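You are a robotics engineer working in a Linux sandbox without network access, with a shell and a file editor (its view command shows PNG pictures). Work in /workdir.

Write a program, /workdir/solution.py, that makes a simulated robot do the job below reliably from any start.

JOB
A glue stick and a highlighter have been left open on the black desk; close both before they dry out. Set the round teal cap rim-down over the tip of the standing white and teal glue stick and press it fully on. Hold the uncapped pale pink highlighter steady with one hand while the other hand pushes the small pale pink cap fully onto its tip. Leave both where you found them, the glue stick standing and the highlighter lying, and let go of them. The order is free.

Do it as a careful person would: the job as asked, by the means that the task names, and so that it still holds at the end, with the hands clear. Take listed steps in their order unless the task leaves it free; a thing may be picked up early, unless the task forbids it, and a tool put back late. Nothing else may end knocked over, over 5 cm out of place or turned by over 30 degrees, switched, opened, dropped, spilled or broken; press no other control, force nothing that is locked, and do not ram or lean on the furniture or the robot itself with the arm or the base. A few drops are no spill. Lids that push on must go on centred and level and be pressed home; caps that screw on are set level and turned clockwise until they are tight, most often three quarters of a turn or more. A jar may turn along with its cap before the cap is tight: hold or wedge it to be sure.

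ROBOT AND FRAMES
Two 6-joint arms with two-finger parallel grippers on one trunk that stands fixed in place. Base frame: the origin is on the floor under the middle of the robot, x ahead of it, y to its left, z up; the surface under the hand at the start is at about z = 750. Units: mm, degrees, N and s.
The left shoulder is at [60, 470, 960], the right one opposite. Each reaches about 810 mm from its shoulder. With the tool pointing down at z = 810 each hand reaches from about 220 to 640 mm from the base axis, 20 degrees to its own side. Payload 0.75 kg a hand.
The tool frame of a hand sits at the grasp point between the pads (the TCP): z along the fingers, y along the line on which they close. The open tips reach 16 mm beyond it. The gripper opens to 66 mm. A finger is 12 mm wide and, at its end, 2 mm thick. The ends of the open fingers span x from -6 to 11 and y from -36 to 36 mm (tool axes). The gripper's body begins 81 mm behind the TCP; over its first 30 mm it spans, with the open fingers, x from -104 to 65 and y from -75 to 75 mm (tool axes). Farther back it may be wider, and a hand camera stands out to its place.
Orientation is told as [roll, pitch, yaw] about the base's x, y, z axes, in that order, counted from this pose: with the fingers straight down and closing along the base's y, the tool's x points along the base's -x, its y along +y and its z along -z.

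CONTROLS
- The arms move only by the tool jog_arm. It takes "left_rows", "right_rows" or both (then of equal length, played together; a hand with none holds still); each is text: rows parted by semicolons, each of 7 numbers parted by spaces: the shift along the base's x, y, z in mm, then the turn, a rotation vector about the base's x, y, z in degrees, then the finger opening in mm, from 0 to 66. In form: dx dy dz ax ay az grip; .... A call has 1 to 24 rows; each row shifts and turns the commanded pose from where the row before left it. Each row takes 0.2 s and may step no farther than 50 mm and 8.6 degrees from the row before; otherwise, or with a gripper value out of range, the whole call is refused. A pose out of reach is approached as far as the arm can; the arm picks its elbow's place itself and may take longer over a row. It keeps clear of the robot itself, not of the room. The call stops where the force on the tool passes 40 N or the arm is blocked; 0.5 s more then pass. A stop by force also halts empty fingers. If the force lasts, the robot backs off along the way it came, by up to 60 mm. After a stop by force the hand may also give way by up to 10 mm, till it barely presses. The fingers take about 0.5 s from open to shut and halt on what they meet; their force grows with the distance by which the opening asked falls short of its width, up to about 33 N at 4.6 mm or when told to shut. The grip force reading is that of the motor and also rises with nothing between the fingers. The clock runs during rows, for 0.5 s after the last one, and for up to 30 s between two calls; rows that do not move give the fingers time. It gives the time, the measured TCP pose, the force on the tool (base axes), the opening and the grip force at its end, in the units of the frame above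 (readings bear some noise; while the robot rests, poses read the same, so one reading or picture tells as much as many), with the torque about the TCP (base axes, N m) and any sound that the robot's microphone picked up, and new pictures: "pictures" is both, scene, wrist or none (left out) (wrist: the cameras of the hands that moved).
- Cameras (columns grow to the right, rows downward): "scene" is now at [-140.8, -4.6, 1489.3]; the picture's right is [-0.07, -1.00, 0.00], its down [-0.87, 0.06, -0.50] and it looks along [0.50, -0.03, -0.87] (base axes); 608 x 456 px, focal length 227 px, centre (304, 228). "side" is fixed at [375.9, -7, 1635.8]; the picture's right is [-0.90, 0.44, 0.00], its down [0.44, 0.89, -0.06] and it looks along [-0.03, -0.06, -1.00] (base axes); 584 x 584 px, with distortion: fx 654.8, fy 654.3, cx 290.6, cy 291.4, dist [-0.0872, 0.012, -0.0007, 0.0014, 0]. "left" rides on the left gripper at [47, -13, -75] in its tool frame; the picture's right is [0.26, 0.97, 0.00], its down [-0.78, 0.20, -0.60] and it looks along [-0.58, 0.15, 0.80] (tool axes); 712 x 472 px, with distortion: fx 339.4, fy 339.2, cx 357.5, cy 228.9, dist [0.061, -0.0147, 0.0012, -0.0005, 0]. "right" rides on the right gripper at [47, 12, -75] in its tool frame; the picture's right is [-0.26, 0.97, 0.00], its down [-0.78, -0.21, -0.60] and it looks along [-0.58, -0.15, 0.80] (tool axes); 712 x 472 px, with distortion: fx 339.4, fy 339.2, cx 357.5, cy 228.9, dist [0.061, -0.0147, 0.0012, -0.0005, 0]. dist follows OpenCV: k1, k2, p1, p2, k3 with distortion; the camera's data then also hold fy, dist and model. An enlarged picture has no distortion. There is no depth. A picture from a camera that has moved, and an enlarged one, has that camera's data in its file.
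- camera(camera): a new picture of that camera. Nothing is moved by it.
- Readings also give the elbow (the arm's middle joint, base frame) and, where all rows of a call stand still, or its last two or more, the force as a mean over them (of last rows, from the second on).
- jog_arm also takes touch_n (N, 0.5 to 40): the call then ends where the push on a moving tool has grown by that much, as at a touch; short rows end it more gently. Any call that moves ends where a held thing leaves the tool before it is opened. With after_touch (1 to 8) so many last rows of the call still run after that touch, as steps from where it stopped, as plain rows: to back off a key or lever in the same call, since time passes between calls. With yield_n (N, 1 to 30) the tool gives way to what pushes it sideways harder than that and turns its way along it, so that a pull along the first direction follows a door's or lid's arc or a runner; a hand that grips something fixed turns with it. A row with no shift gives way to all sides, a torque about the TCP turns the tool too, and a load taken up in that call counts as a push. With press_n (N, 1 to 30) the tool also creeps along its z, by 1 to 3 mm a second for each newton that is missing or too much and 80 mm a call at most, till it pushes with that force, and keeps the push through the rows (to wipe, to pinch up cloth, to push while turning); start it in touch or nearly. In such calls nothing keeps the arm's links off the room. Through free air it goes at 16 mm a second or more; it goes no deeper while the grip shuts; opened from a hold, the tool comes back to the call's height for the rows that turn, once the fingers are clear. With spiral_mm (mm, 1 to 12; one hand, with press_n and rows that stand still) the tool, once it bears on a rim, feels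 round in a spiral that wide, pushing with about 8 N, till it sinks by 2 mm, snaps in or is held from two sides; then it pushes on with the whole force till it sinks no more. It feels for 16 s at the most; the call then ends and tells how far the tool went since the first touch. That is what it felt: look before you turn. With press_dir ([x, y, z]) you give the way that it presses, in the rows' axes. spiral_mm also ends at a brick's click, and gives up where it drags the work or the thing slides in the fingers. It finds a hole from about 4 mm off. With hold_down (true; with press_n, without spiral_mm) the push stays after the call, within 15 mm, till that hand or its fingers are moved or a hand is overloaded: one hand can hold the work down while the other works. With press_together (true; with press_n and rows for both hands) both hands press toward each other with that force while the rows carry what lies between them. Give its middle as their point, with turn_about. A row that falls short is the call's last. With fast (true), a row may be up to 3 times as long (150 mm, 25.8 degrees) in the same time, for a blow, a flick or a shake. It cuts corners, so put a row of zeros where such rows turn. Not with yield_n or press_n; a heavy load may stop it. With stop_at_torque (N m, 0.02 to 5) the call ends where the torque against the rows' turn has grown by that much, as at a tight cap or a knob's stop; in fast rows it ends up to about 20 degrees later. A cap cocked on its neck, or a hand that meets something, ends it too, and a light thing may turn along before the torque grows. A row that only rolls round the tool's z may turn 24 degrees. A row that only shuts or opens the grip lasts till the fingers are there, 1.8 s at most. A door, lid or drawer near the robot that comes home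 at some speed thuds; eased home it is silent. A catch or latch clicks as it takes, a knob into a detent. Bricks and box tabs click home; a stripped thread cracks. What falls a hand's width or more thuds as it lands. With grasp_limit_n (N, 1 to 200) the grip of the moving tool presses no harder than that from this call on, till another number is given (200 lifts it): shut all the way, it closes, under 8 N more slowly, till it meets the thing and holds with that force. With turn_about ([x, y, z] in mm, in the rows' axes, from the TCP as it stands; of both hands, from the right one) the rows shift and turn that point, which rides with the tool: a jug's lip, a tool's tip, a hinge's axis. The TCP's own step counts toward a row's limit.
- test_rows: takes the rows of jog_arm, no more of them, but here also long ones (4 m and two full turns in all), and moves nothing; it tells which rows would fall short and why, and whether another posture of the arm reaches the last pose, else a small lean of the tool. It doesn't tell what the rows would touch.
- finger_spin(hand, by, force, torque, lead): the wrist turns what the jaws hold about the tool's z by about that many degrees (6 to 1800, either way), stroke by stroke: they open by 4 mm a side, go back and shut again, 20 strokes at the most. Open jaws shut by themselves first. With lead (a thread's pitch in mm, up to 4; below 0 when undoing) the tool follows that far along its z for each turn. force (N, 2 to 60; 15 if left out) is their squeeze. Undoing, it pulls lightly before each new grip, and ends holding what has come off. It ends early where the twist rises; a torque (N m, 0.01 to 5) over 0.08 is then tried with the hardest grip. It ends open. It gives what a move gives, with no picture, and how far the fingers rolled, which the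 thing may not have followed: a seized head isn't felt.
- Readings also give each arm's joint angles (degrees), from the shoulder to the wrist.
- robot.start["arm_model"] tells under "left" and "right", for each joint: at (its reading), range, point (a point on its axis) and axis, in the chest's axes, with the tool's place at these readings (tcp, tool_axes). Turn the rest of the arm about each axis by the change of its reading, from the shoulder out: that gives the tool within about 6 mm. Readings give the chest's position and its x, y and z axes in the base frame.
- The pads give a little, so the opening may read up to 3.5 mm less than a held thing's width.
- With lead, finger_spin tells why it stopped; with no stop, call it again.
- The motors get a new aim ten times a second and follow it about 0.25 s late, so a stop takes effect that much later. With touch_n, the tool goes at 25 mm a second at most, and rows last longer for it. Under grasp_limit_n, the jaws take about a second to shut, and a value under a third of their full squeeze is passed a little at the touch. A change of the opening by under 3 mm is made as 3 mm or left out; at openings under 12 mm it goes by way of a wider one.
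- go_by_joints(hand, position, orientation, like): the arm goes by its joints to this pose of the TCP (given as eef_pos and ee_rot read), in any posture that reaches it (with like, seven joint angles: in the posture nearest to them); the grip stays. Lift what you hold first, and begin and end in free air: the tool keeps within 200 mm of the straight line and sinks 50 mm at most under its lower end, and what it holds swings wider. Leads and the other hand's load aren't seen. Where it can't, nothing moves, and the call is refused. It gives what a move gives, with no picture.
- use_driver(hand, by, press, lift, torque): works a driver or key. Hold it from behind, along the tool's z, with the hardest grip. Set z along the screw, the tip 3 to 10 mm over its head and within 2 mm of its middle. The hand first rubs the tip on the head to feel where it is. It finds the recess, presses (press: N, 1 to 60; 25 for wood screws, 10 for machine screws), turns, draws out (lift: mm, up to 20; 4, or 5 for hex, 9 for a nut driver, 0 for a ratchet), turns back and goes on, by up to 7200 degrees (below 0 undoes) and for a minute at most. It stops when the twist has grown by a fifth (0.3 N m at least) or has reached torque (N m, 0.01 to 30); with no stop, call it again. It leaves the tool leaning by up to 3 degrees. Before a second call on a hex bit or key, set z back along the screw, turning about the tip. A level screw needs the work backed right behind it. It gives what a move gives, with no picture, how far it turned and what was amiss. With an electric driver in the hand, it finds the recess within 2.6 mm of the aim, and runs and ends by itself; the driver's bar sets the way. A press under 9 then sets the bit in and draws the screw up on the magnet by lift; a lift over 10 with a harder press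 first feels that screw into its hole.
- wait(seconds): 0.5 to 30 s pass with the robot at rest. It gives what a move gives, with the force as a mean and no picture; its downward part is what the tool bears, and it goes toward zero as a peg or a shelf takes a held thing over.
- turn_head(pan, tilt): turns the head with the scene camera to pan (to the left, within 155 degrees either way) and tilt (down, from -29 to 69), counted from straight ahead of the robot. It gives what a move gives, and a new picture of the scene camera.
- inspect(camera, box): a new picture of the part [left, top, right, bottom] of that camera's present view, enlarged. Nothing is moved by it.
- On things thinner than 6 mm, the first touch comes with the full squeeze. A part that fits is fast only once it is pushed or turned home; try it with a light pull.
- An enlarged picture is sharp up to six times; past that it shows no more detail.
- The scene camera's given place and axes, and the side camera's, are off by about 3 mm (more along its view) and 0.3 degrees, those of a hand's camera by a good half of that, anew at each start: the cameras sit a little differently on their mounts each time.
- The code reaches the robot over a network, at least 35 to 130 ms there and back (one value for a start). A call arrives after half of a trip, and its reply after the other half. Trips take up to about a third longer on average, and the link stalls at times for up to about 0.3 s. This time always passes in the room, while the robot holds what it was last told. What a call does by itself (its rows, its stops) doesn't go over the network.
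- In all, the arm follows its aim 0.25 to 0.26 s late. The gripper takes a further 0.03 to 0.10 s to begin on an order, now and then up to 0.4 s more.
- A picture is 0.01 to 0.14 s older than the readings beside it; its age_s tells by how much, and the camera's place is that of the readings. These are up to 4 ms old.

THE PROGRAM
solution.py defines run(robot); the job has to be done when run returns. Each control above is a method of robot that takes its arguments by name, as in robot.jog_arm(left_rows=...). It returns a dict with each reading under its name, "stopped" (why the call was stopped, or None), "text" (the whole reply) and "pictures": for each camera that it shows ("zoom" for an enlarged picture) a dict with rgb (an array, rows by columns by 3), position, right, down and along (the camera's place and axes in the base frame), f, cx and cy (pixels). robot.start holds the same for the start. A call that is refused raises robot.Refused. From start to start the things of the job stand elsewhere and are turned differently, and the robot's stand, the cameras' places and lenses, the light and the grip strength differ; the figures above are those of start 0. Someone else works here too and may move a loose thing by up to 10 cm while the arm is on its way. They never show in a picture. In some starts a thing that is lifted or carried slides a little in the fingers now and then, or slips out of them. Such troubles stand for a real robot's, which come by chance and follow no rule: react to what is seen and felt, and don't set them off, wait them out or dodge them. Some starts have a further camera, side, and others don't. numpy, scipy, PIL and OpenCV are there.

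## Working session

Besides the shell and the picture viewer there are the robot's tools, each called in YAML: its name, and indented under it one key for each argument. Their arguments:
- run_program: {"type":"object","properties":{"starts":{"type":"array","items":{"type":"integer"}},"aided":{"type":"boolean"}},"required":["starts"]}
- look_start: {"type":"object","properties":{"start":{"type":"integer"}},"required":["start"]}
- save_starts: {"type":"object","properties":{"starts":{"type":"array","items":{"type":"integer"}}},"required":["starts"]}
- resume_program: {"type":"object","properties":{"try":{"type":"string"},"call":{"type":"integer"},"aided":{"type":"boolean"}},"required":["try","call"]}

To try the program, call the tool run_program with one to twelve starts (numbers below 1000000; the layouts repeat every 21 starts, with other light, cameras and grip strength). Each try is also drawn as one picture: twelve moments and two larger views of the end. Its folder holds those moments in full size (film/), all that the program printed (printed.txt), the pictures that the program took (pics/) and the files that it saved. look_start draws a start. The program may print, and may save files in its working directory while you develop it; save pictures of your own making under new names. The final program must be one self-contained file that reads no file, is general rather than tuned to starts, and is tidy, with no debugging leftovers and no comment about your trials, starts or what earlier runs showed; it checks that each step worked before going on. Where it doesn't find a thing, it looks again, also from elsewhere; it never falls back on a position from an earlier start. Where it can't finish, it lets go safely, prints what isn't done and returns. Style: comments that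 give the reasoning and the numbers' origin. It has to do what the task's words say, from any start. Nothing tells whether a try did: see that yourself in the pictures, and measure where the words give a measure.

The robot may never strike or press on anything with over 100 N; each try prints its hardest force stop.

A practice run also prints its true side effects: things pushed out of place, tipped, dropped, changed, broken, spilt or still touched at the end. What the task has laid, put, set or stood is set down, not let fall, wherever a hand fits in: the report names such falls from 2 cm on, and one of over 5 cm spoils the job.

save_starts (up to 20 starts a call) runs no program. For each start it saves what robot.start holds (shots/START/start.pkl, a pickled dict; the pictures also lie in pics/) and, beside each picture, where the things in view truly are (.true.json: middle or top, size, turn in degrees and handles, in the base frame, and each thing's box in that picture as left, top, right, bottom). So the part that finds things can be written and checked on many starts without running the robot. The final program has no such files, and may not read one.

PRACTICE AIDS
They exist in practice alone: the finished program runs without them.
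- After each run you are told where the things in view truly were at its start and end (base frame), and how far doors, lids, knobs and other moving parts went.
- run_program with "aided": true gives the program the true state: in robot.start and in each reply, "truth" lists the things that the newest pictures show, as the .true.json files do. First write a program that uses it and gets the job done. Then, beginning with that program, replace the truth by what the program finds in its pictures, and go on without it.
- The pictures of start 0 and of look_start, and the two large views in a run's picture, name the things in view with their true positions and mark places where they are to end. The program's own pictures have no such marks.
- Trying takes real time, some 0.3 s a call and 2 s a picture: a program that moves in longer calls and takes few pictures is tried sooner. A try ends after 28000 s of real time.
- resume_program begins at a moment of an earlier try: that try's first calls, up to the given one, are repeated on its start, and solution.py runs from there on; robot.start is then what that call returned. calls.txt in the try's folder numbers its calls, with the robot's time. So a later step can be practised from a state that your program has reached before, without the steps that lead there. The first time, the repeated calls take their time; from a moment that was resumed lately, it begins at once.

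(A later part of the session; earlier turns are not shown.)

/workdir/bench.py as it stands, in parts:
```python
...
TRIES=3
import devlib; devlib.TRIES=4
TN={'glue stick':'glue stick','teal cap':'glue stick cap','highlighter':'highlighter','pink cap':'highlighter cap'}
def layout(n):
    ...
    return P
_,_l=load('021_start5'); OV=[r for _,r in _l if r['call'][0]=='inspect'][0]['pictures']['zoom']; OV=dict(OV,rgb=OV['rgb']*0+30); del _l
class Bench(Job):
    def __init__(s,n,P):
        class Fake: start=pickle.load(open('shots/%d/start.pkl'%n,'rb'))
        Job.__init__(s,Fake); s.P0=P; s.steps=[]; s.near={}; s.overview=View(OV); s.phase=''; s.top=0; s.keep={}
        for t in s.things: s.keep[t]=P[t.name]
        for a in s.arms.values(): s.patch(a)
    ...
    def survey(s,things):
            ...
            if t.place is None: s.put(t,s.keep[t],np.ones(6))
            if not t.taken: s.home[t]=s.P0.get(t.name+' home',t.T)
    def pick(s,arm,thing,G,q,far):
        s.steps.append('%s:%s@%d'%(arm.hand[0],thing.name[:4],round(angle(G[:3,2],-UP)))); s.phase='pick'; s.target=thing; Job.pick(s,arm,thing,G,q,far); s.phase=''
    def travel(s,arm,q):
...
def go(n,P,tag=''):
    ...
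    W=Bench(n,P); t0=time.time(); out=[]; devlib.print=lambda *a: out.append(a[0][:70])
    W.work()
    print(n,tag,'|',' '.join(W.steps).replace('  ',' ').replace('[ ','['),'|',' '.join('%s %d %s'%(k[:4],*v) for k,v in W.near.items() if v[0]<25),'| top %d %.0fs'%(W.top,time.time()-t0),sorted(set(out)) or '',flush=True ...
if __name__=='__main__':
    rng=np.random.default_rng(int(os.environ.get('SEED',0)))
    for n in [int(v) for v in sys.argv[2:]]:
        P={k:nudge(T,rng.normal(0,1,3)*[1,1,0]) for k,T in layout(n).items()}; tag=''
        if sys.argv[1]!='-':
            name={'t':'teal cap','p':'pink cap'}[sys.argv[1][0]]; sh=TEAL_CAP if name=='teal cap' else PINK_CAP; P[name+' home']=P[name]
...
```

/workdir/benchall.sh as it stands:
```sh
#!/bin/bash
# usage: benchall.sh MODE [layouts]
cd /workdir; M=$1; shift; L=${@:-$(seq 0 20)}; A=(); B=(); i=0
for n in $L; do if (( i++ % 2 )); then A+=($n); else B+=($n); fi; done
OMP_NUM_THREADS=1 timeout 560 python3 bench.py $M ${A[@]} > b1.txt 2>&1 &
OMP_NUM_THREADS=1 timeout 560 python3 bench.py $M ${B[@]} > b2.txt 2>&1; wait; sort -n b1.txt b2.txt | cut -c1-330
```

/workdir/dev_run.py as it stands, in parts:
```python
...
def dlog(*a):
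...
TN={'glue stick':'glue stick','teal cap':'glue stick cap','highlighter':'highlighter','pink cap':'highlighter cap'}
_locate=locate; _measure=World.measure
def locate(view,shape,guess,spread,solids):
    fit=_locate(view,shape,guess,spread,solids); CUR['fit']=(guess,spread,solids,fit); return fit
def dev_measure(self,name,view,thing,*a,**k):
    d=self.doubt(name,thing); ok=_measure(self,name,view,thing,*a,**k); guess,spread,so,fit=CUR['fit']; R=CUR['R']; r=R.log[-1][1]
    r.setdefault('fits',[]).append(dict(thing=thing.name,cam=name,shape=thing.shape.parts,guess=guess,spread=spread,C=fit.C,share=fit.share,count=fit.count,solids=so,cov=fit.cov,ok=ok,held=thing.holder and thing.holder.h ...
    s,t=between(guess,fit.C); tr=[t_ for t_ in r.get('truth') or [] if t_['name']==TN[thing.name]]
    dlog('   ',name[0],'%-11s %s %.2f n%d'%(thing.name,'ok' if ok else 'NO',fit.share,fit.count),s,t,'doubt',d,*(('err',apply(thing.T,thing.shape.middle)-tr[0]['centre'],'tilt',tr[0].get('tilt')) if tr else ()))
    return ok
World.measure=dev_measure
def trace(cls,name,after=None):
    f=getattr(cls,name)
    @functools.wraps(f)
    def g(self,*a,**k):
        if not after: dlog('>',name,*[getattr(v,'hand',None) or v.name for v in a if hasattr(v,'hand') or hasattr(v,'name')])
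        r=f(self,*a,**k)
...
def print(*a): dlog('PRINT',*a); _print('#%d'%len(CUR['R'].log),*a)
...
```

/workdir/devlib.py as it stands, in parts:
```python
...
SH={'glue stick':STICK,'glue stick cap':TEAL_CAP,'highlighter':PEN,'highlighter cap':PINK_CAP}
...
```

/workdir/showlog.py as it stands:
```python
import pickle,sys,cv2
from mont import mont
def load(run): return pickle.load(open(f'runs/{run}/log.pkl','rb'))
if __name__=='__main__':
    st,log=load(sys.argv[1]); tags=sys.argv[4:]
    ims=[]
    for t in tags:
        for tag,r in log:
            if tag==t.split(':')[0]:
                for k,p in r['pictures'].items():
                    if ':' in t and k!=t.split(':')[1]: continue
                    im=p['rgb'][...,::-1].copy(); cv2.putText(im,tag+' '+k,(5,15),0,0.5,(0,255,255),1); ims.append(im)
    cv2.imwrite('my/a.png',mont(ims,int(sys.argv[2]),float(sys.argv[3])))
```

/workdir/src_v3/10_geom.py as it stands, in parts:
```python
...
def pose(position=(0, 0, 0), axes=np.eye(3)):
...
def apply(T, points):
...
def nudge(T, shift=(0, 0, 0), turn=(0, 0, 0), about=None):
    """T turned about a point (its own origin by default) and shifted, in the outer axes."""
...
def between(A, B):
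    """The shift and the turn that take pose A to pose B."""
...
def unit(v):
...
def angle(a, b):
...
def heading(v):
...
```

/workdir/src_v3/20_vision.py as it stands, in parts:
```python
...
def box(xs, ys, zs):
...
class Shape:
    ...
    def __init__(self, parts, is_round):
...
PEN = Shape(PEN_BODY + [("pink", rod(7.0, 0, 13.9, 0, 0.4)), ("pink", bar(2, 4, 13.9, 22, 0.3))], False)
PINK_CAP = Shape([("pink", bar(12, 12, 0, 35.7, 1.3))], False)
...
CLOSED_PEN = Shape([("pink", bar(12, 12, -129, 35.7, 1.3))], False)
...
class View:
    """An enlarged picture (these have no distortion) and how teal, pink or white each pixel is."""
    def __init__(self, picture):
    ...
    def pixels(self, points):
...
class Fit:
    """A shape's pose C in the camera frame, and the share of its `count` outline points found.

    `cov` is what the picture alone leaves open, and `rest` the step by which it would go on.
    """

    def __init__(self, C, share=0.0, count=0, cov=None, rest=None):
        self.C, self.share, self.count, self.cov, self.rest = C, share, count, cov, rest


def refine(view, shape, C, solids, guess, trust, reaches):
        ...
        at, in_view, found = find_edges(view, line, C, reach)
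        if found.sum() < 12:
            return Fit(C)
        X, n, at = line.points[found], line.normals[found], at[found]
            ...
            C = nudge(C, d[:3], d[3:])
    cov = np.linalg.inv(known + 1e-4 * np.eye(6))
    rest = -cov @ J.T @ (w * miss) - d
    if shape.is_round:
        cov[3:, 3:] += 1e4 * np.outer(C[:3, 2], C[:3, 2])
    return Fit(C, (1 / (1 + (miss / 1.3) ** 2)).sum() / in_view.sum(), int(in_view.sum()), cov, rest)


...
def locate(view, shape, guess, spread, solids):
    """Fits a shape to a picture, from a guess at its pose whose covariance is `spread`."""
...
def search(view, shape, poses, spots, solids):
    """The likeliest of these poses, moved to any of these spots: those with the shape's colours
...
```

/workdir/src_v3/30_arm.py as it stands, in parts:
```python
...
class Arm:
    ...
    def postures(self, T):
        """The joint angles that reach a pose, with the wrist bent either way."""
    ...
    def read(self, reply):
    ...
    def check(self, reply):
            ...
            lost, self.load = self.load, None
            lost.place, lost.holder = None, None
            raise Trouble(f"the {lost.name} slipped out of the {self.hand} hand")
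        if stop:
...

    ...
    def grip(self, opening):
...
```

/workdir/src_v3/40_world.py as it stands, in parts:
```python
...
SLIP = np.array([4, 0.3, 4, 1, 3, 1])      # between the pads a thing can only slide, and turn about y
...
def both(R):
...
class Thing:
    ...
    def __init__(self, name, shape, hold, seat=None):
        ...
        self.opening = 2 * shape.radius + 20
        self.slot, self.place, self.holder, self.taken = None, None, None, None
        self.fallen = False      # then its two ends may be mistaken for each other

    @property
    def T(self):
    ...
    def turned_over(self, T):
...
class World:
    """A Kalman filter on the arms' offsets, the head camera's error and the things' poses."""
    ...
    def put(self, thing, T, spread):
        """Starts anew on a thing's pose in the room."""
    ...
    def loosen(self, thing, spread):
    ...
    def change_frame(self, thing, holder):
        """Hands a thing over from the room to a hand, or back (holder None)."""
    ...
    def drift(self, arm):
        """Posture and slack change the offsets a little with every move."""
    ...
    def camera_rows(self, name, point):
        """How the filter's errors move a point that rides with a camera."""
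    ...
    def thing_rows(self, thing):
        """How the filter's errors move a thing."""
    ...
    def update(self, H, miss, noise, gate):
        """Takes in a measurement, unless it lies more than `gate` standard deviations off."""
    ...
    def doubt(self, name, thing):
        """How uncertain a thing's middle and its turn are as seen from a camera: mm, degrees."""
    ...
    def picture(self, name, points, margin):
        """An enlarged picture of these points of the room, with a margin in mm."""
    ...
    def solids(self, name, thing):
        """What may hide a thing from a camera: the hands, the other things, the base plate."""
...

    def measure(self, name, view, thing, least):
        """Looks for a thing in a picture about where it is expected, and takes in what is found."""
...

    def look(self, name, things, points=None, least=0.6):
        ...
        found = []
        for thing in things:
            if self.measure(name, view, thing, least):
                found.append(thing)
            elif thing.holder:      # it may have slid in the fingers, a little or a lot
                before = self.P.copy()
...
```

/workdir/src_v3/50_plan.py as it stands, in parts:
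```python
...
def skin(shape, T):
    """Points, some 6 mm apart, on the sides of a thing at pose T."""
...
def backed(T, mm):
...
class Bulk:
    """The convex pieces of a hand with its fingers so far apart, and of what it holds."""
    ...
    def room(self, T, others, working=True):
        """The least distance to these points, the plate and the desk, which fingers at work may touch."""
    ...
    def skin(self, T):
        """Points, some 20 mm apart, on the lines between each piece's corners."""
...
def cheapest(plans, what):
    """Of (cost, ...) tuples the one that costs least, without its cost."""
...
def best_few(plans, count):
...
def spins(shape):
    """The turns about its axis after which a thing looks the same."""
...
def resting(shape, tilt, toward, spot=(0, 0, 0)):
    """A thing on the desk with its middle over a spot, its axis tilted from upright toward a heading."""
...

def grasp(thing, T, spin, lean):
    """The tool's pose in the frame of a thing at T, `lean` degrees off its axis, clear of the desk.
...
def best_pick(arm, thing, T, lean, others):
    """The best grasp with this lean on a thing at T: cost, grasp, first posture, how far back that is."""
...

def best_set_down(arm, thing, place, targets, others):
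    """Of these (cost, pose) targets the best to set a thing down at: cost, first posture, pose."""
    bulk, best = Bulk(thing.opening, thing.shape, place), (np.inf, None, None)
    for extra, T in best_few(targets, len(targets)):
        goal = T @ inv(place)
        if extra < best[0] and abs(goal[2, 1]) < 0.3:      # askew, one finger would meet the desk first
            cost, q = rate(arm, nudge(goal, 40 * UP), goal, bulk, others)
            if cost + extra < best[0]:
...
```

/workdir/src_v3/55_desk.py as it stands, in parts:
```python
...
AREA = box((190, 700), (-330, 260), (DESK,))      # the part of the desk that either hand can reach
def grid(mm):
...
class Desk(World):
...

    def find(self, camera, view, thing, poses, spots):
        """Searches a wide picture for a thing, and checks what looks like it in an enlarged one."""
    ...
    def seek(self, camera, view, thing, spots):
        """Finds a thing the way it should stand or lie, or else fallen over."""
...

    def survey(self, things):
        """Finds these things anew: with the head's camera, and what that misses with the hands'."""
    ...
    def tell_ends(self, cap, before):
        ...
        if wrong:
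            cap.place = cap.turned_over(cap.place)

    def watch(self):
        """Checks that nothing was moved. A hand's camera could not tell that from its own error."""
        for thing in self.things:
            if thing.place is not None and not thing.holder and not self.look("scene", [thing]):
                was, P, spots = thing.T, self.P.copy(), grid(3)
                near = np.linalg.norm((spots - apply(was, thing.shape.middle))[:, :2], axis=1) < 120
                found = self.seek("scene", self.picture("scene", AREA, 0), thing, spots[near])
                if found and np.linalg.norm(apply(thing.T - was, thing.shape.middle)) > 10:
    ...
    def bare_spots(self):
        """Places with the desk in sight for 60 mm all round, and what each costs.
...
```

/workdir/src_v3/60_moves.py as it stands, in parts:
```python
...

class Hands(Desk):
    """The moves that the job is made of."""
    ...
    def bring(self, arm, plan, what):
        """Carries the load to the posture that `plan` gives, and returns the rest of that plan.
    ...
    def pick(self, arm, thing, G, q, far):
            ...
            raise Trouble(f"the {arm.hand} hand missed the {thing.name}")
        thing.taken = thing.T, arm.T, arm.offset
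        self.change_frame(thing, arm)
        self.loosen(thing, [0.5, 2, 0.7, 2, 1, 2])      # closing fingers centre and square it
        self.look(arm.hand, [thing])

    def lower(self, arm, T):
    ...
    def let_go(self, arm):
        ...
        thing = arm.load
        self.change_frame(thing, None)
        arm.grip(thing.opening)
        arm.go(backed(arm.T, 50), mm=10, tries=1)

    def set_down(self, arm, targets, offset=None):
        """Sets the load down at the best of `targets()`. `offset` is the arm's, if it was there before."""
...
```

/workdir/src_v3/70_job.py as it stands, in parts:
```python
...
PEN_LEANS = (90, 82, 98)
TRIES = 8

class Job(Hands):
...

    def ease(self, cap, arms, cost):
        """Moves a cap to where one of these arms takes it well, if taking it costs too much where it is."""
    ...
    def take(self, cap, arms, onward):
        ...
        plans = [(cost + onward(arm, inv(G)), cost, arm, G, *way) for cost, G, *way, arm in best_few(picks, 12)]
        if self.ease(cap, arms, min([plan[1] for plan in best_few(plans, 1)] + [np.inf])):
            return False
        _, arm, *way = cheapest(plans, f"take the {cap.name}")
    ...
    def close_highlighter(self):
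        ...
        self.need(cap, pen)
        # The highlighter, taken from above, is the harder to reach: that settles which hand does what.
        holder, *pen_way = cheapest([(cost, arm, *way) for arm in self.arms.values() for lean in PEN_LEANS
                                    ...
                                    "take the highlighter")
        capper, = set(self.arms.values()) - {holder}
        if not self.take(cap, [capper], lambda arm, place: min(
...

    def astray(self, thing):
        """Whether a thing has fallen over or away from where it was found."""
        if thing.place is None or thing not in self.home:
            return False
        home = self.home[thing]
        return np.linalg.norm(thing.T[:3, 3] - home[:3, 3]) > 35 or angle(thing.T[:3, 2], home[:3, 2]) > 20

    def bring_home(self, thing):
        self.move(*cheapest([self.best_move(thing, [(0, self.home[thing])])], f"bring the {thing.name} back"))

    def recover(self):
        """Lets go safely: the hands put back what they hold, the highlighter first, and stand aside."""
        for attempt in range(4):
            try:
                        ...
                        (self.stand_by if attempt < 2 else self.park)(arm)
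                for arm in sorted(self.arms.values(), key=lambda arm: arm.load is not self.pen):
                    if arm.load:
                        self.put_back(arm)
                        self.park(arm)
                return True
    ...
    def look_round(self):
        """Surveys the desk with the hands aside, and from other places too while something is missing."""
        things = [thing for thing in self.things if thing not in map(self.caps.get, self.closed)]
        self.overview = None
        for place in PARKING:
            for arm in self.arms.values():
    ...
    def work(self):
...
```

```bash
cd /workdir && cat > ed.py <<'E'
def sub(f,a,b,n=1):
    s=open(f).read(); assert s.count(a)>=1,(f,a); assert n!=1 or s.count(a)==1,(f,a,s.count(a)); open(f,'w').write(s.replace(a,b))
def block(f,start,end,new):
    s=open(f).read(); i=s.index(start); j=s.index(end,i) if end else len(s); open(f,'w').write(s[:i]+new+s[j:])
E
python3 - <<'E'
from ed import *
f='src/40_world.py'
block(f,'    def measure',None,'''    def fit(self, name, view, thing):
        """Looks for a thing in a picture, about where it is expected. Returns the fit, and what `take_in` needs."""
        camera = self.camera(name)
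        guess = inv(camera) @ thing.T
        H = both(camera[:3, :3].T) @ (self.thing_rows(thing) - self.camera_rows(name, thing.T[:3, 3]))
        return locate(view, thing.shape, guess, H @ self.P @ H.T, self.solids(name, thing)), guess, H

    def take_in(self, fit, guess, H):
        miss = np.r_[between(guess, fit.C)]
        # Beyond the fit's own scatter: 0.4 % of the distance from the shapes' sizes, and a part
        # of the miss, since the filter takes turns to be small.
        extra = np.repeat([0.1, 0.3] + 0.04 * np.linalg.norm(miss.reshape(2, 3), axis=1), 3)
        noise = fit.cov + np.diag(extra ** 2)
        noise[:3, :3] += np.outer(fit.C[:3, 3], fit.C[:3, 3]) * 0.004 ** 2
        return self.update(H, miss + fit.rest, noise, gate=6)

    def measure(self, name, view, thing, least):
        """Takes in where a picture shows a thing, if at least this share of its outline is found."""
        fit, *rest = self.fit(name, view, thing)
        if fit.share >= max(least, 0.7 if thing.holder else 0) and self.take_in(fit, *rest):
            return True
        if not thing.holder:
            return False
        # It may have slid in the fingers, a little or a lot. But their shade, too, spoils an outline:
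        # another place has to fit clearly better.
        before, bar = self.P.copy(), max(0.6, fit.share + 0.15 if fit.share < 0.7 else 0)
        for spread in (SLIP, SLIP * [1, 1, 1, 1, 5, 1]):
            self.loosen(thing, spread)
            slid = self.fit(name, view, thing)
            if slid[0].share >= bar and self.take_in(*slid):
                return True
        self.P = before
        return fit.share >= least and self.take_in(fit, *rest)

    def look(self, name, things, points=None, least=0.45):
        """One picture of some things (or of given points on them); returns those that were found."""
        latest = max((arm.reply for arm in self.arms.values()), key=lambda reply: reply["clock"])
        for arm in self.arms.values():
            arm.read(latest)
            self.drift(arm)
        if points is None:
            points = np.vstack([apply(thing.T, thing.shape.bounds) for thing in things])
        self.view = self.picture(name, points, 5 + 2.5 * max(self.doubt(name, thing)[0] for thing in things))
        return [thing for thing in things if self.measure(name, self.view, thing, least)]
''')
sub(f,'''        self.slot, self.place, self.holder, self.taken = None, None, None, None
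        self.fallen = False      # then its two ends may be mistaken for each other
''','''        self.slot, self.place, self.holder, self.taken = None, None, None, None
        self.dropped = False      # it slipped out, and has not been set down since
        self.fallen = False       # a cap that has fallen over, whose two ends may be mistaken
''')
f='src/20_vision.py'
sub(f,'''        if found.sum() < 12:
            return Fit(C)''','''        if found.sum() < 12 or in_view.sum() < 25:
            return Fit(C)''')
sub(f,'''    """A shape's pose C in the camera frame, and the share of its `count` outline points found.
''','''    """A shape's pose C in the camera frame, and the share of its outline that was found.
''')
sub(f,'''    def __init__(self, C, share=0.0, count=0, cov=None, rest=None):
        self.C, self.share, self.count, self.cov, self.rest = C, share, count, cov, rest
''','''    def __init__(self, C, share=0.0, cov=None, rest=None):
        self.C, self.share, self.cov, self.rest = C, share, cov, rest
''')
sub(f,'/ in_view.sum(), int(in_view.sum()), cov, rest)','/ in_view.sum(), cov, rest)')
f='src/30_arm.py'
sub(f,'''            lost.place, lost.holder = None, None
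''','''            lost.place, lost.holder, lost.dropped = None, None, True
''')
f='src/55_desk.py'
block(f,'    def find(','    def survey','''    def overlaps(self, thing):
        """Whether a thing, as it was found, would lie inside another: then it is a piece of that one."""
        middle = apply(thing.T, thing.shape.middle)
        return any(abs(apply(inv(other.T), middle) - other.shape.middle)[2] < other.shape.z1 - other.shape.middle[2] + 10
                   and np.linalg.norm(apply(inv(other.T), middle)[:2]) < other.shape.radius
                   for other in self.things if other is not thing and other.place is not None)

    def find(self, camera, view, thing, spots, fallen=False):
        """Searches a wide picture for a thing, and checks what looks like it in an enlarged one."""
        shape, lying = thing.shape, fallen or thing is self.pen
        headings = np.arange(0, 360, 5 if thing is self.pen else 15) if lying else [0] if shape.is_round else range(0, 90, 15)
        if shape is CLOSED_PEN:      # its ends look alike: it points much as it did
            headings = heading(self.home[thing][:3, 2]) + np.arange(-90, 90, 5)
        for T in search(view, shape, [resting(shape, 90 * lying, k) for k in headings], spots, self.solids(camera, thing)):
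            self.put(thing, T, [4, 4, 0.3, 0.1, 0.1, 10])
            # Bits of pink paper pass for a lying pink cap up to a share of 0.87.
            if self.look(camera, [thing], least=0.88 if fallen and thing is self.pink_cap else 0.7) and not self.overlaps(thing):
                if not (thing.taken or fallen):
                    self.home[thing] = thing.T
                return True
        thing.place = None
        return False

''')
sub(f,'''            for thing in things:
                if thing.place is None:
                    self.seek(camera, view, thing, grid(3))
''','''            for thing in things:
                if thing.place is None and not self.find(camera, view, thing, grid(3)) and thing is not self.pen:
                    self.find(camera, view, thing, grid(3), fallen=True)
''')
sub(f,'''not self.look("scene", [thing]):
                was''','''not self.look("scene", [thing], least=0.6):
                was''')
sub(f,'''found = self.seek("scene", self.picture("scene", AREA, 0), thing, spots[near])''','''found = self.find("scene", self.picture("scene", AREA, 0), thing, spots[near])''')
E
grep -n "count" src/*.py dev_run.py | cut -c1-140
```

```text
src/20_vision.py:150:            # Teal is the surest colour, so an edge between white and teal counts as the teal's.
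src/20_vision.py:217:            # Neighbouring points share their errors, so each counts as twice the scale off.
src/30_arm.py:93:    def way(self, a, b, count):
src/30_arm.py:95:        for q, point in zip(np.linspace(a, b, count), np.linspace(*(self.forward(p)[0][:3, 3] for p in (a, b)), count)):
src/50_plan.py:70:def best_few(plans, count):
src/50_plan.py:71:    return sorted((plan for plan in plans if plan[0] < np.inf), key=lambda plan: plan[0])[:count]
src/70_job.py:223:                fault = next((fault for fault in self.faults() if tried.count(fault) < TRIES), None)
dev_run.py:26:    r.setdefault('fits',[]).append(dict(thing=thing.name,cam=name,shape=thing.shape.parts,guess=guess,spread=spread,C=fit.C,sh
dev_run.py:28:    dlog('   ',name[0],'%-11s %s %.2f n%d'%(thing.name,'ok' if ok else 'NO',fit.share,fit.count),s,t,'doubt',d,*(('err',apply(
```

```bash
cd /workdir && python3 - <<'E'
from ed import *
f='src/20_vision.py'
sub(f,'''        if found.sum() < 12 or in_view.sum() < 25:''','''        if found.sum() < 12:''')
sub(f,'''    cov = np.linalg.inv(known + 1e-4 * np.eye(6))
''','''    if in_view.sum() < 25:      # too little of it is in view to vouch for it
        return Fit(C)
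    cov = np.linalg.inv(known + 1e-4 * np.eye(6))
''')
f='src/55_desk.py'
block(f,'    def overlaps','    def survey','''    def overlaps(self, thing):
        """Whether a thing, as it was found, would lie inside another: then it is a piece of that one."""
        for other in self.things:
            if other is not thing and other.place is not None:
                x, y, z = apply(inv(other.T) @ thing.T, thing.shape.middle)
                if np.hypot(x, y) < other.shape.radius and other.shape.z0 - 10 < z < other.shape.z1 + 10:
                    return True
        return False

    def find(self, camera, view, thing, spots, fallen=False):
        """Searches a wide picture for a thing, and checks what looks like it in an enlarged one."""
        shape = thing.shape
        if shape is CLOSED_PEN:      # its ends look alike: it points much as it did
            poses = [resting(shape, 90, heading(self.home[thing][:3, 2]) + k) for k in range(-90, 90, 5)]
        elif fallen or shape is PEN:
            poses = [resting(shape, 90, k) for k in range(0, 360, 15 if fallen else 5)]
        else:
            poses = [resting(shape, 0, k) for k in range(0, 1 if shape.is_round else 90, 15)]
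        # Bits of pink paper can show over four fifths of a lying pink cap's outline.
        least = 0.88 if fallen and shape is PINK_CAP else 0.7
        for T in search(view, shape, poses, spots, self.solids(camera, thing)):
            self.put(thing, T, [4, 4, 0.3, 0.1, 0.1, 10])
            if self.look(camera, [thing], least=least) and not self.overlaps(thing):
                if not (thing.taken or fallen):
                    self.home[thing] = thing.T
                return True
        thing.place = None
        return False

''')
f='src/60_moves.py'
sub(f,'''        thing.taken = thing.T, arm.T, arm.offset
        self.change_frame(thing, arm)
''','''        self.change_frame(thing, arm)
        thing.taken = thing.T, thing.place, arm.offset
''')
sub(f,'''        self.change_frame(thing, None)
        arm.grip(thing.opening)
''','''        self.change_frame(thing, None)
        thing.dropped = False
        arm.grip(thing.opening)
''')
block(f,'    def set_down',None,'''    def set_down(self, arm, targets):
        """Sets the load down at the best of the (cost, pose) that `targets()` gives."""
        thing = arm.load
        T, = self.bring(arm, lambda: [best_set_down(arm, thing, thing.place, targets(), self.others(thing))],
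                        f"set the {thing.name} down")
        there, place, offset = thing.taken
        if np.linalg.norm(np.r_[between(there @ inv(place), T @ inv(thing.place))]) < 60:
            arm.offset = offset      # the arm stands much as it did when it took the thing
        self.lower(arm, T)
        self.let_go(arm)

    def put_back(self, arm):
        """Sets the load down where it belongs, else where it was taken from, else on any bare spot.

        If it has swung too far for that, the hand goes where it would have gone: the desk then rights it.
        """
        thing = arm.load
        T, place, _ = thing.taken
        goals = nearby(thing.shape, T)
        if thing in self.caps and thing in self.home:
            goals = spun(thing.shape, nearby(thing.shape, self.home[thing])) + [(cost + 20, T) for cost, T in goals]
        anywhere = spun(thing.shape, [(50 + cost, T) for cost, T in self.places(thing, [90])])
        self.set_down(arm, lambda: goals + [(cost + 15, T @ inv(place) @ thing.place) for cost, T in goals] + anywhere)

    def places(self, thing, tilts):
        """(cost, pose) for a thing at rest on the bare desk, with any heading."""
        return [(cost, resting(thing.shape, tilt, k, spot)) for cost, spot in self.bare_spots() for tilt in tilts
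                for k in (range(0, 360, 30) if tilt else [0] if thing.shape.is_round else [0, 30, 60])]

    def best_move(self, thing, targets):
        """The best way to move a thing to one of these (cost, pose) targets: cost, and what `move` takes."""
        targets = spun(thing.shape, best_few(targets, 40))
        others, best = self.others(thing), (np.inf,)
        for arm, lean in itertools.product(self.arms.values(), MOVING_LEANS):
            cost, *way = best_pick(arm, thing, thing.T, lean, others)
            if cost < best[0]:
                cost += best_set_down(arm, thing, inv(way[0]), targets, others, best[0] - cost)[0]
                best = min(best, (cost, arm, thing, way, targets), key=lambda plan: plan[0])
        return best

    def move(self, arm, thing, way, targets):
        self.pick(arm, thing, *way)
        self.set_down(arm, lambda: targets)

    def ease(self, thing, cost, grips):
        """Moves a thing whose next step costs much to where one of these (cost, arm, lean) takes it well."""
        if cost < HARD:
            return False
        if thing in self.caps.values() and thing.T[2, 2] < -0.5:
            targets = self.places(thing, [120])      # no wrist turns a cap over: lay it past its tipping point
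        else:
            others, targets = self.others(thing), []
            for extra, T in self.places(thing, [90] if thing is self.pen else [0, 90]):
                extra += 3 * (thing is not self.pen and T[2, 2] < 0.5)      # standing is handier
                targets += [(extra + min(more + best_pick(arm, thing, T, lean, others)[0]
                                         for more, arm, lean in grips), T)]
        better, *move = self.best_move(thing, targets)
        if better + 2 < cost:
            self.move(*move)
        return better + 2 < cost

    def bring_home(self, thing):
        """Moves a thing back to where it was found, in two goes if no one grasp serves both places."""
        home, others = self.home[thing], self.others(thing)
        plan = self.best_move(thing, nearby(thing.shape, home))
        grips = best_few([(best_pick(arm, thing, home, lean, others)[0], arm, lean)
                          for arm in self.arms.values() for lean in MOVING_LEANS], 3)
        if not (grips and self.ease(thing, plan[0], grips)):
            self.move(*cheapest([plan], f"bring the {thing.name} back"))
''')
sub(f,'''class Hands(Desk):''','''MOVING_LEANS = [sign * lean for sign in (1, -1) for lean in range(30, 151, 15)]
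HARD = 9.0      # the cost of an arm with its elbow at 35 degrees, or of a hand with 6 mm of room


class Hands(Desk):''')
sub(f,'''980)


MOVING''','''980)
MOVING''')
f='src/50_plan.py'
sub(f,'''def grasp(''','''def spun(shape, targets):
    return [(cost, T @ spin) for cost, T in targets for spin in spins(shape)]


def nearby(shape, T):
    """(cost, pose) for a thing at T, or up to 20 mm and 10 degrees from it."""
    shifts = [shift for shift in box(*[range(-20, 21, 10)] * 2, (0,)) if np.linalg.norm(shift) <= 20]
    return [(np.linalg.norm(shift) / 3 + abs(turn) / 3, nudge(T, shift, turn * UP, apply(T, shape.middle)))
            for shift in shifts for turn in (0, -10, 10)]


def grasp(''')
sub(f,'''def best_set_down(arm, thing, place, targets, others):
    """Of these (cost, pose) targets the best to set a thing down at: cost, first posture, pose."""
''','''def best_set_down(arm, thing, place, targets, others, most=np.inf):
    """Of these (cost, pose) targets the best to set a thing down at: cost, first posture, pose."""
''')
sub(f,'''        if extra < best[0] and abs(goal[2, 1]) < 0.3:      # askew, one finger would meet the desk first
''','''        # Askew, one finger would meet the desk first; and no hand reaches up from under it.
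        if extra < min(best[0], most) and abs(goal[2, 1]) < 0.3 and goal[2, 2] < 0.2:
''')
f='src/70_job.py'
block(f,'    def ease','    def take','')
sub(f,'''        if self.ease(cap, arms, min([plan[1] for plan in best_few(plans, 1)] + [np.inf])):
''','''        cost = min([plan[1] for plan in best_few(plans, 1)] + [np.inf])
        if self.ease(cap, cost, [(0, arm, lean) for arm in arms for lean in (33, 60)]):
''')
block(f,'        # The highlighter, taken from above','        capper, =','''        others = self.others(pen, cap)

        def picks(T, arms):
            return [(cost, arm, *way) for arm in arms for lean in PEN_LEANS
                    for cost, *way in [best_pick(arm, pen, T, lean, others)]]

        # The highlighter, taken from above, is the harder to reach: its place settles which hand does what.
        holder, *_ = cheapest(picks(self.home[pen], self.arms.values()), "take the highlighter")
        here = picks(pen.T, [holder])
        if self.ease(pen, min(plan[0] for plan in here), [(0, holder, PEN_LEANS[0])]):
            return
        _, *pen_way = cheapest(here, "take the highlighter")
''')
block(f,'    def astray','    def recover','''    def astray(self, thing):
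        """Whether a thing has fallen, or is not well within 5 cm and 30 degrees of where it was found."""
        if thing.place is None or thing not in self.home:
            return False
        home = self.home[thing]
        return (thing.dropped or np.linalg.norm(apply(thing.T - home, thing.shape.middle)) > 32
                or angle(thing.T[:3, 2], home[:3, 2]) > 20)

    def loose(self):
        """The things that ought to be on the desk."""
        return [thing for thing in self.things if not thing.holder and thing not in map(self.caps.get, self.closed)]

''')
sub(f,'''                for arm in sorted(self.arms.values(), key=lambda arm: arm.load is not self.pen):
                    if arm.load:
''','''                for arm in sorted(self.arms.values(), key=lambda arm: arm.load is not self.pen):
                    if arm.load:      # what has fallen may lie where this is to go
                        self.survey([thing for thing in self.loose() if thing.place is None])
''')
sub(f,'''        things = [thing for thing in self.things if thing not in map(self.caps.get, self.closed)]
        self.overview = None
''','''        things, self.overview = self.loose(), None
''')
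sub(f,'TRIES = 8','TRIES = 12')
f='dev_run.py'
block(f,'_locate=locate','def trace','''_locate=locate; _measure=World.measure
def locate(view,shape,guess,spread,solids):
    fit=_locate(view,shape,guess,spread,solids); CUR.setdefault('fit',[]).append((guess,spread,solids,fit)); return fit
_take=World.take_in
def dev_take(self,fit,*a): ok=_take(self,fit,*a); CUR['took']=fit if ok else None; return ok
World.take_in=dev_take
def dev_measure(self,name,view,thing,*a,**k):
    CUR['fit']=[]; CUR['took']=None; d=self.doubt(name,thing); ok=_measure(self,name,view,thing,*a,**k); R=CUR['R']; r=R.log[-1][1]
    n=([i for i,f in enumerate(CUR['fit']) if f[3] is CUR['took']] or [0])[0]; guess,spread,so,fit=CUR['fit'][n]
    r.setdefault('fits',[]).append(dict(thing=thing.name,cam=name,shape=thing.shape.parts,guess=guess,spread=spread,C=fit.C,share=fit.share,solids=so,cov=fit.cov,ok=ok,held=thing.holder and thing.holder.hand))
    s,t=between(guess,fit.C); tr=[t_ for t_ in r.get('truth') or [] if t_['name']==TN[thing.name]]
    dlog('   ',name[0],'%-11s %s %.2f n%d'%(thing.name,'ok' if ok else 'NO',fit.share,100+n),s,t,'doubt',d,*(('err',apply(thing.T,thing.shape.middle)-tr[0]['centre'],'tilt',tr[0].get('tilt')) if tr else ()))
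    return ok
World.measure=dev_measure
''')
E
grep -n "taken" src/*.py | cut -c1-160; sed -n '/def overlaps/,$p' src/55_desk.py | head -0
```

```text
src/30_arm.py:9:# Degrees by which a joint's aim must lead it before friction lets it follow (measured; taken a
src/40_world.py:30:        self.slot, self.place, self.holder, self.taken = None, None, None, None
src/40_world.py:32:        self.fallen = False       # a cap that has fallen over, whose two ends may be mistaken
src/55_desk.py:43:                if not (thing.taken or fallen):
src/55_desk.py:56:        self.overview = self.overview or view      # taken with the hands aside
src/55_desk.py:77:        cap.fallen |= abs(along) < 0.7 and bool(cap.taken or cap.T[2, 2] < 0.5)
src/60_moves.py:102:        thing.taken = thing.T, thing.place, arm.offset
src/60_moves.py:131:        there, place, offset = thing.taken
src/60_moves.py:138:        """Sets the load down where it belongs, else where it was taken from, else on any bare spot.
src/60_moves.py:143:        T, place, _ = thing.taken
src/70_job.py:67:                cap.place, cap.taken = cap.turned_over(cap.place), (cap.turned_over(cap.taken[0]), *cap.taken[1:])
src/70_job.py:127:        # The highlighter, taken from above, is the harder to reach: its place settles which hand does what.
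```

```bash
cd /workdir && python3 - <<'E'
from ed import *
sub('src/70_job.py','''                cap.place, cap.taken = cap.turned_over(cap.place), (cap.turned_over(cap.taken[0]), *cap.taken[1:])
''','''                cap.place = cap.turned_over(cap.place)
                cap.taken = *map(cap.turned_over, cap.taken[:2]), cap.taken[2]
''')
f='bench.py'
block(f,"_,_l=load(",'class Bench','''OVS=pickle.load(open('my/ov.pkl','rb'))
''')
sub(f,'s.overview=View(OV); s.phase','s.OV=View(OVS[n]); s.overview=s.OV; s.phase')
sub(f,'        s.overview=View(OV)\n','        s.overview=s.OV\n')
sub(f,"            if not t.taken: s.home[t]=s.P0.get(t.name+' home',t.T)","            if not t.taken: s.home[t]=s.P0.get(t.name+' home',t.T)\n        if s.P0.pop('closed',0):\n            for b,sh in ((s.stick,CLOSED_STICK),(s.pen,CLOSED_PEN))[:s.nclosed]: s.closed.add(b); b.shape=sh; s.caps[b].place=None")
sub(f,"s.P0=P; s.steps","s.P0=P; s.nclosed=P.get('closed',0); s.steps")
sub(f,"    W.work()\n","    W.work()\n    for b in (W.stick,W.pen):\n        d=np.linalg.norm(apply(b.T-W.home[b],b.shape.middle)); a=angle(b.T[:3,2],W.home[b][:3,2])\n        if d>3 or a>3: W.steps.append('%s off %d/%d'%(b.name[:4],d,a))\n")
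block(f,"        if sys.argv[1]!='-':",None,'''        M=sys.argv[1]; SHP={k:SH[v] for k,v in TN.items()}
        if M!='-':
            name={'t':'teal cap','p':'pink cap','h':'highlighter','H':'highlighter','s':'glue stick'}[M[0]]; sh=SHP[name]
            if M[1]!='m': P[name+' home']=P[name]
            P['closed']={'h':1,'p':1,'H':2,'s':1}.get(M[0],0) if M[1]!='m' else 0
            if M[0]=='H': sh=CLOSED_PEN
            others=np.vstack([skin(SHP[k],P[k]) for k in TN if k!=name])
            c=apply(P['highlighter'],PEN.middle)*[1,1,0]
            while 1:
                h=rng.uniform(0,360); mid=apply(P[name],sh.middle)*[1,1,0]
                if M[1]=='m': T=nudge(P[name],rot(UP*h)@[rng.uniform(40,100),0,0])
                else: T=resting(sh,90 if M[1]=='l' else 180,h,mid+np.clip(rng.normal(0,40,3),-80,80)*[1,1,0])
                side=(apply(T,sh.middle)-c)@unit([-1,1,0])
                if np.linalg.norm(skin(sh,T)[::7,None]-others,axis=2).min()>(25 if M[1]=='m' else 3) and -90<side<EDGE: break
            P[name]=T; tag='%s h%d'%(np.round(apply(T,sh.middle)[:2]).astype(int),h)
        go(n,P,tag)
''')
sub(f,"class Bench","EDGE=110\nclass Bench")
sub(f,"devlib.TRIES=4","devlib.TRIES=4")
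E
cat > t34.py <<'E'
from devlib import *
ov={}
for d in sorted(glob.glob('runs/02[1235]*')+glob.glob('runs/018_start2')):
    n=int(d.split('start')[1])%21
    if n in ov: continue
    st,log=load(d[5:]); k=[i for i,(_,r) in enumerate(log) if r['call'][0]=='turn_head']
    ov[n]=log[k[0]+1][1]['pictures']['zoom'] if k else None
print(sorted(ov)); pickle.dump(ov,open('my/ov.pkl','wb'))
v=View(ov[1]); im=np.ascontiguousarray(v.rgb[...,::-1]).astype(np.uint8)
c=np.array([329,-81,750.])
for s in (-100,0,50,100,150):
    for a in range(-100,400,25):
        u=v.pixels(apply(inv(v.T),c+s*unit([-1,1,0])+a*unit([1,1,0]))); cv2.circle(im,tuple(int(x) for x in u),2,(0,255,255) if s else (0,0,255),-1)
cv2.imwrite('my/a.png',im)
E
OMP_NUM_THREADS=1 python3 t34.py
```

```text
[0, 1, 2, 3, 4, 5, 6, 7, 8, 9, 10, 11, 12, 13, 14, 15, 16, 17, 18, 19, 20]
```

View /workdir/my/a.png

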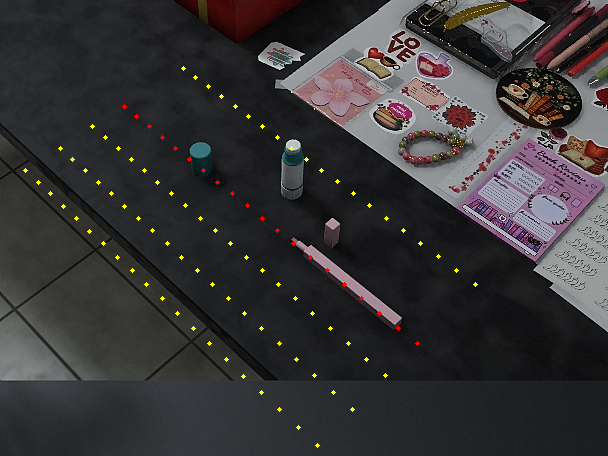

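```bash
cd /workdir && sed -i 's/| cut -c1-330/| sed -E "s\/ (teal|pink) [0-9]+ let_go\/\/g; s\/ wait\\[[0-9 -]*\\]\/\/g; s\/Beginning anew: \/\/g" | cut -c1-${W:-250}/' benchall.sh && ./benchall.sh - | cut -c1-130; ./benchall.sh hl
```

```text
0  | l:teal@41 on[494 -74] e66 l:pink@41 r:high@98 on[435 -50] e79 | high 16 pick | top 195 8s 
1  | l:teal@25 on[454 -28] e64 l:pink@33 r:high@98 on[400 -50] e73 | glue 23 pick high 17 pick | top 195 9s 
2  | r:teal@41 on[568 -66] e82 l:pink@41 r:high@98 on[470 -50] e73 | high 17 pick | top 195 8s 
3  | r:teal@25 on[463 -106] e94 l:pink@41 r:high@98 on[400 -85] e74 | glue 19 pick high 17 pick | top 195 8s 
4  | l:teal@33 on[419 16] e94 r:pink@30 r:pink@30 r:pink@30 r:pink@30 | glue 23 pick high 15 pick | top 146 35s ['Not done: the hi
5  | l:teal@25 on[470  9] e71 l:pink@25 r:high@98 on[400 -15] e71 | high 19 travel | top 195 8s 
6  | l:teal@25 on[323 -20] e91 r:pink@30 l:pink@25 r:high@98 on[470 55] e71 | glue 19 lower high 12 pick | top 259 19s 
7  | l:teal@25 on[395 -3] e84 l:pink@25 r:high@98 on[330 -15] e71 | glue 19 pick high 17 travel | top 235 6s 
8  | l:teal@33 on[438 -17] e83 r:pink@30 r:pink@30 r:pink@30 r:pink@30 | high 16 pick | top 186 38s ['Not done: the highlighter is
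9  | l:teal@41 on[533 -22] e71 l:pink@25 r:high@98 on[470 20] e67 | high 21 travel | top 235 8s 
10  | l:teal@25 on[393 36] e93 l:pink@33 r:high@98 on[470 20] e79 | glue 22 pick high 17 travel | top 215 8s 
11  | l:teal@33 on[462 -44] e71 l:pink@25 r:high@98 on[400 -15] e71 | high 17 travel | top 195 8s 
12  | l:teal@25 on[393 68] e100 l:pink@25 r:high@98 on[400 -15] e71 | glue 24 pick high 20 travel | top 215 9s 
13  | l:teal@41 on[543 -10] e72 l:pink@41 r:high@98 on[470 -50] e73 | high 17 pick | top 215 8s 
14  | l:teal@33 on[387 -27] e90 r:pink@45 l:pink@41 r:high@98 on[400 -85] e75 | glue 22 travel high 15 pick | top 195 19s 
15  | r:teal@50 on[448 108] e75 l:pink@25 r:high@98 on[435 55] e83 | high 19 pick glue 9 pick | top 235 42s 
16  | l:teal@25 on[380 43] e97 l:pink@25 r:high@98 on[400 -15] e71 | glue 11 pick high 17 travel | top 195 8s 
17  | l:teal@25 on[358 12] e94 r:pink@45 l:pink@25 r:high@98 on[365 -50] e66 | glue 18 pick high 14 pick | top 195 21s 
18  | l:teal@25 on[373 18] e93 l:pink@33 r:high@98 on[435 -15] e77 | glue 15 pick high 17 pick | top 195 8s 
19  | l:teal@50 on[443 59] e68 l:pink@41 r:high@98 on[435 -15] e88 | glue 18 pick high 15 pick | top 216 9s 
20  | r:teal@41 on[440 68] e78 l:pink@41 r:high@98 on[470 20] e90 | high 17 pick | top 235 9s 
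0 [ 357 -165] h308 | l:pink@41 r:high@82 on[400 -85] e75 | glue 24 lower | top 195 7s 
1 [ 322 -130] h308 | l:pink@33 r:high@82 on[365 -50] e77 high off 0/9 | glue 22 let_go | top 215 8s 
2 [ 372 -156] h246 | l:pink@41 r:high@82 on[470 -50] e73 | high 6 travel | top 195 12s 
3 [ 337 -192] h246 | l:pink@50 r:high@82 on[400 -85] e85 | high 7 travel | top 196 13s 
4 [ 417 -100] h30 | r:pink@30 l:pink@33 r:high@98 on[470 -15] e71 | high 3 travel glue 13 pick | top 175 14s 
5 [382 -65] h30 | r:pink@30 r:pink@30 r:pink@30 r:pink@30 r:high@105 | high 3 travel pink 19 lower glue 24 travel | top 139 30s ['Not done: the highlighter is not closed.']
6 [282 -53] h107 | high off 64/62 |  | top 0 14s ['there is no safe way to bring the highlighter back.', 'there is no safe way to take the highlighter.', 'Not done: the highlighter does not lie in its place.', 'Not done: the highlighter is not closed
7 [246 -18] h107 | high off 64/62 |  | top 0 12s ['there is no safe way to bring the highlighter back.', 'there is no safe way to take the highlighter.', 'Not done: the highlighter does not lie in its place.', 'Not done: the highlighter is not closed
8 [391 -94] h256 | r:pink@30 l:pink@33 r:high@82 on[400 -85] e62 high off 14/10 | glue 8 travel high 7 pick | top 197 15s 
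9 [356 -59] h256 | l:pink@25 r:high@82 on[435 -15] e64 | high 9 pick | top 195 8s 
10 [ 404 -122] h288 | r:pink@45 l:pink@33 r:high@82 on[435 -15] e77 | high 3 travel | top 195 15s 
11 [369 -87] h288 | r:pink@45 l:pink@33 r:high@82 on[365 -50] e77 | high 3 travel glue 23 pick | top 215 16s 
12 [ 298 -138] h319 | l:pink@25 r:high@82 on[365 -50] e66 | glue 22 lower | top 215 8s 
13 [ 333 -173] h319 | l:pink@41 r:high@82 on[470 -50] e73 | | top 215 7s 
14 [ 346 -136] h52 | r:pink@30 r:pink@30 r:pink@30 r:pink@30 high off 22/7 | high 15 pick | top 59 32s ['Not done: the highlighter is not closed.']
15 [346 -65] h52 | l:pink@25 r:high@98 on[435 55] e83 | high 20 travel | top 195 7s 
16 [ 324 -128] h21 | l:pink@25 r:high@90 on[365 -50] e65 high off 0/10 | glue 11 pick high 11 pick | top 215 5s 
17 [ 324 -128] h21 | r:high@105 high off 14/0 | pink 14 lower | top 159 34s ['there is no safe way to take the pink cap.', 'Not done: the highlighter is not closed.']
18 [379 -93] h292 | l:pink@41 r:high@82 on[435 -50] e79 | glue 7 pick high 6 pick | top 195 13s 
19 [379 -93] h292 | l:pink@41 r:high@82 on[435 -50] e79 | high 6 pick | top 215 13s 
20 [ 346 -194] h189 | l:pink@41 r:high@90 on[435 -15] e88 | | top 216 7s 
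```

```bash
cd /workdir && cat > dbg.py <<'E'
# bench with the costs printed
import bench,devlib,sys
from bench import *
_e=Job.ease
def ease(s,thing,cost,grips):
    r=_e(s,thing,cost,grips)
    if cost>=9: print('   ease',thing.name,'cost %.1f'%cost,r,np.round(apply(thing.T,thing.shape.middle)),'head %.0f %.0f'%(heading(thing.T[:3,0]),heading(thing.T[:3,2])),'better',s.lastbetter)
    return r
Job.ease=ease
_b=Job.best_move
def bm(s,thing,t): r=_b(s,thing,t); s.lastbetter='%.1f best target %.1f'%(r[0],min([c for c,_ in t]+[np.inf])); return r
Job.best_move=bm
_sp=Job.stand_plans
def sp(s,h,c,pp,cp):
    r=_sp(s,h,c,pp,cp); print('     stand_plans lean %d: %d stands, best %.1f'%(angle(inv(cp)[:3,2],-UP),len(r),min([p[0] for p in r]+[np.inf]))); return r
if os.environ.get('SP'): Job.stand_plans=sp
src=open('bench.py').read(); exec(src[src.index("if __name__"):])
E
SP=1 OMP_NUM_THREADS=1 python3 dbg.py - 4 | cut -c1-200 | head -30
```

```text
     stand_plans lean 33: 25 stands, best 9.4
   ease pink cap cost 13.5 True [ 260. -155.  768.] head 0 -111 better 8.1 best target 0.6
   ease pink cap cost inf True [ 260. -155.  768.] head 90 -111 better 3.5 best target 0.6
   ease pink cap cost inf True [ 260. -155.  768.] head -180 -111 better 3.5 best target 0.6
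   ease pink cap cost inf True [ 260. -155.  768.] head -90 -111 better 3.5 best target 0.6
4  | l:teal@33 on[418 16] e94 r:pink@30 r:pink@30 r:pink@30 r:pink@30 | glue 24 pick teal 21 let_go high 13 pick | top 146 36s ['Not done: the highlighter is not closed.']
```

```bash
cd /workdir && cat > t35.py <<'E'
from bench import *
P=layout(4); W=Bench(4,P); W.look_round(); cap=W.pink_cap; o=W.others(cap)
print([(round(c,1),tuple(s[:2].astype(int))) for c,s in W.bare_spots()])
for k in (0,30,60):
    T=resting(cap.shape,0,k,np.array([260,-155,0.]))
    for a in W.arms.values(): print(k,a.hand,[round(best_pick(a,cap,T,l,o)[0],1) for l in CAP_LEANS])
E
OMP_NUM_THREADS=1 python3 t35.py | sed 's/np.int64//g; s/np.float64//g' | cut -c1-900
```

```text
[((0.8), ((260), (-190))), ((1.7), ((260), (-155))), ((0.0), ((295), (-225))), ((0.1), ((295), (-190))), ((0.6), ((295), (-155))), ((1.4), ((295), (-120))), ((0.4), ((330), (-225))), ((0.1), ((330), (-190))), ((0.0), ((330), (-155))), ((0.4), ((330), (-120))), ((1.1), ((330), (-85))), ((2.2), ((330), (-50))), ((1.5), ((365), (-225))), ((0.6), ((365), (-190))), ((0.1), ((365), (-155))), ((0.0), ((365), (-120))), ((0.2), ((365), (-85))), ((0.9), ((365), (-50))), ((1.8), ((365), (-15))), ((1.8), ((400), (-190))), ((0.8), ((400), (-155))), ((0.2), ((400), (-120))), ((0.0), ((400), (-85))), ((0.1), ((400), (-50))), ((0.6), ((400), (-15))), ((1.5), ((400), (20))), ((2.1), ((435), (-155))), ((1.1), ((435), (-120))), ((0.4), ((435), (-85))), ((0.0), ((435), (-50))), ((0.1), ((435), (-15))), ((0.4), ((435), (20))), ((1.2), ((435), (55))), ((1.4), ((470), (-85))), ((0.5), ((470), (-50))), ((0.1), 
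0 left [(3.9), (1.0), (1.2), (5.3), inf]
0 right [(1.8), (2.0), (2.3), (3.6), inf]
30 left [inf, inf, inf, inf, inf]
30 right [(2.1), (3.0), (4.1), (5.7), inf]
60 left [inf, inf, (5.7), (5.1), inf]
60 right [(1.6), (1.8), (2.1), (3.8), inf]
```

```bash
cd /workdir && cat > t35.py <<'E'
from bench import *
import devlib
P=layout(4); P['closed']=1; W=Bench(4,P); W.look_round(); W.close_highlighter(); W.look_round(); cap=W.pink_cap; o=W.others(cap)
print(cap.T); a=W.arms['left']
print([round(best_pick(a,cap,cap.T,l,o)[0],1) for l in CAP_LEANS])
for spin in spins(cap.shape):
    G=grasp(cap,cap.T,spin,33); T=cap.T@G; b=Bulk(cap.opening)
    print(np.round(T[:3,2],2),[round(b.room(backed(T,mm),o)) for mm in (0,50,100,130,160,190)],[np.round(q) for q in a.postures(T)][:1])
E
OMP_NUM_THREADS=1 python3 t35.py | sed 's/np.int64//g; s/np.float64//g' | cut -c1-300
```

```text
[[   1.   -0.   -0.  260.]
 [   0.    1.   -0. -155.]
 [   0.    0.    1.  750.]
 [   0.    0.    0.    1.]]
[inf, inf, inf, inf, inf]
[ 0.54  0.   -0.84] [-92, -50, -8, 17, 42, 67] []
[ 0.    0.54 -0.84] [-61, -19, 23, 48, 73, 98] []
[-0.54  0.   -0.84] [27, 47, 68, 83, 88, 115] []
[ 0.   -0.54 -0.84] [-61, -19, 23, 48, 73, 98] [array([ 69.,  56.,  59.,  20.,  35., -35.])]
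```

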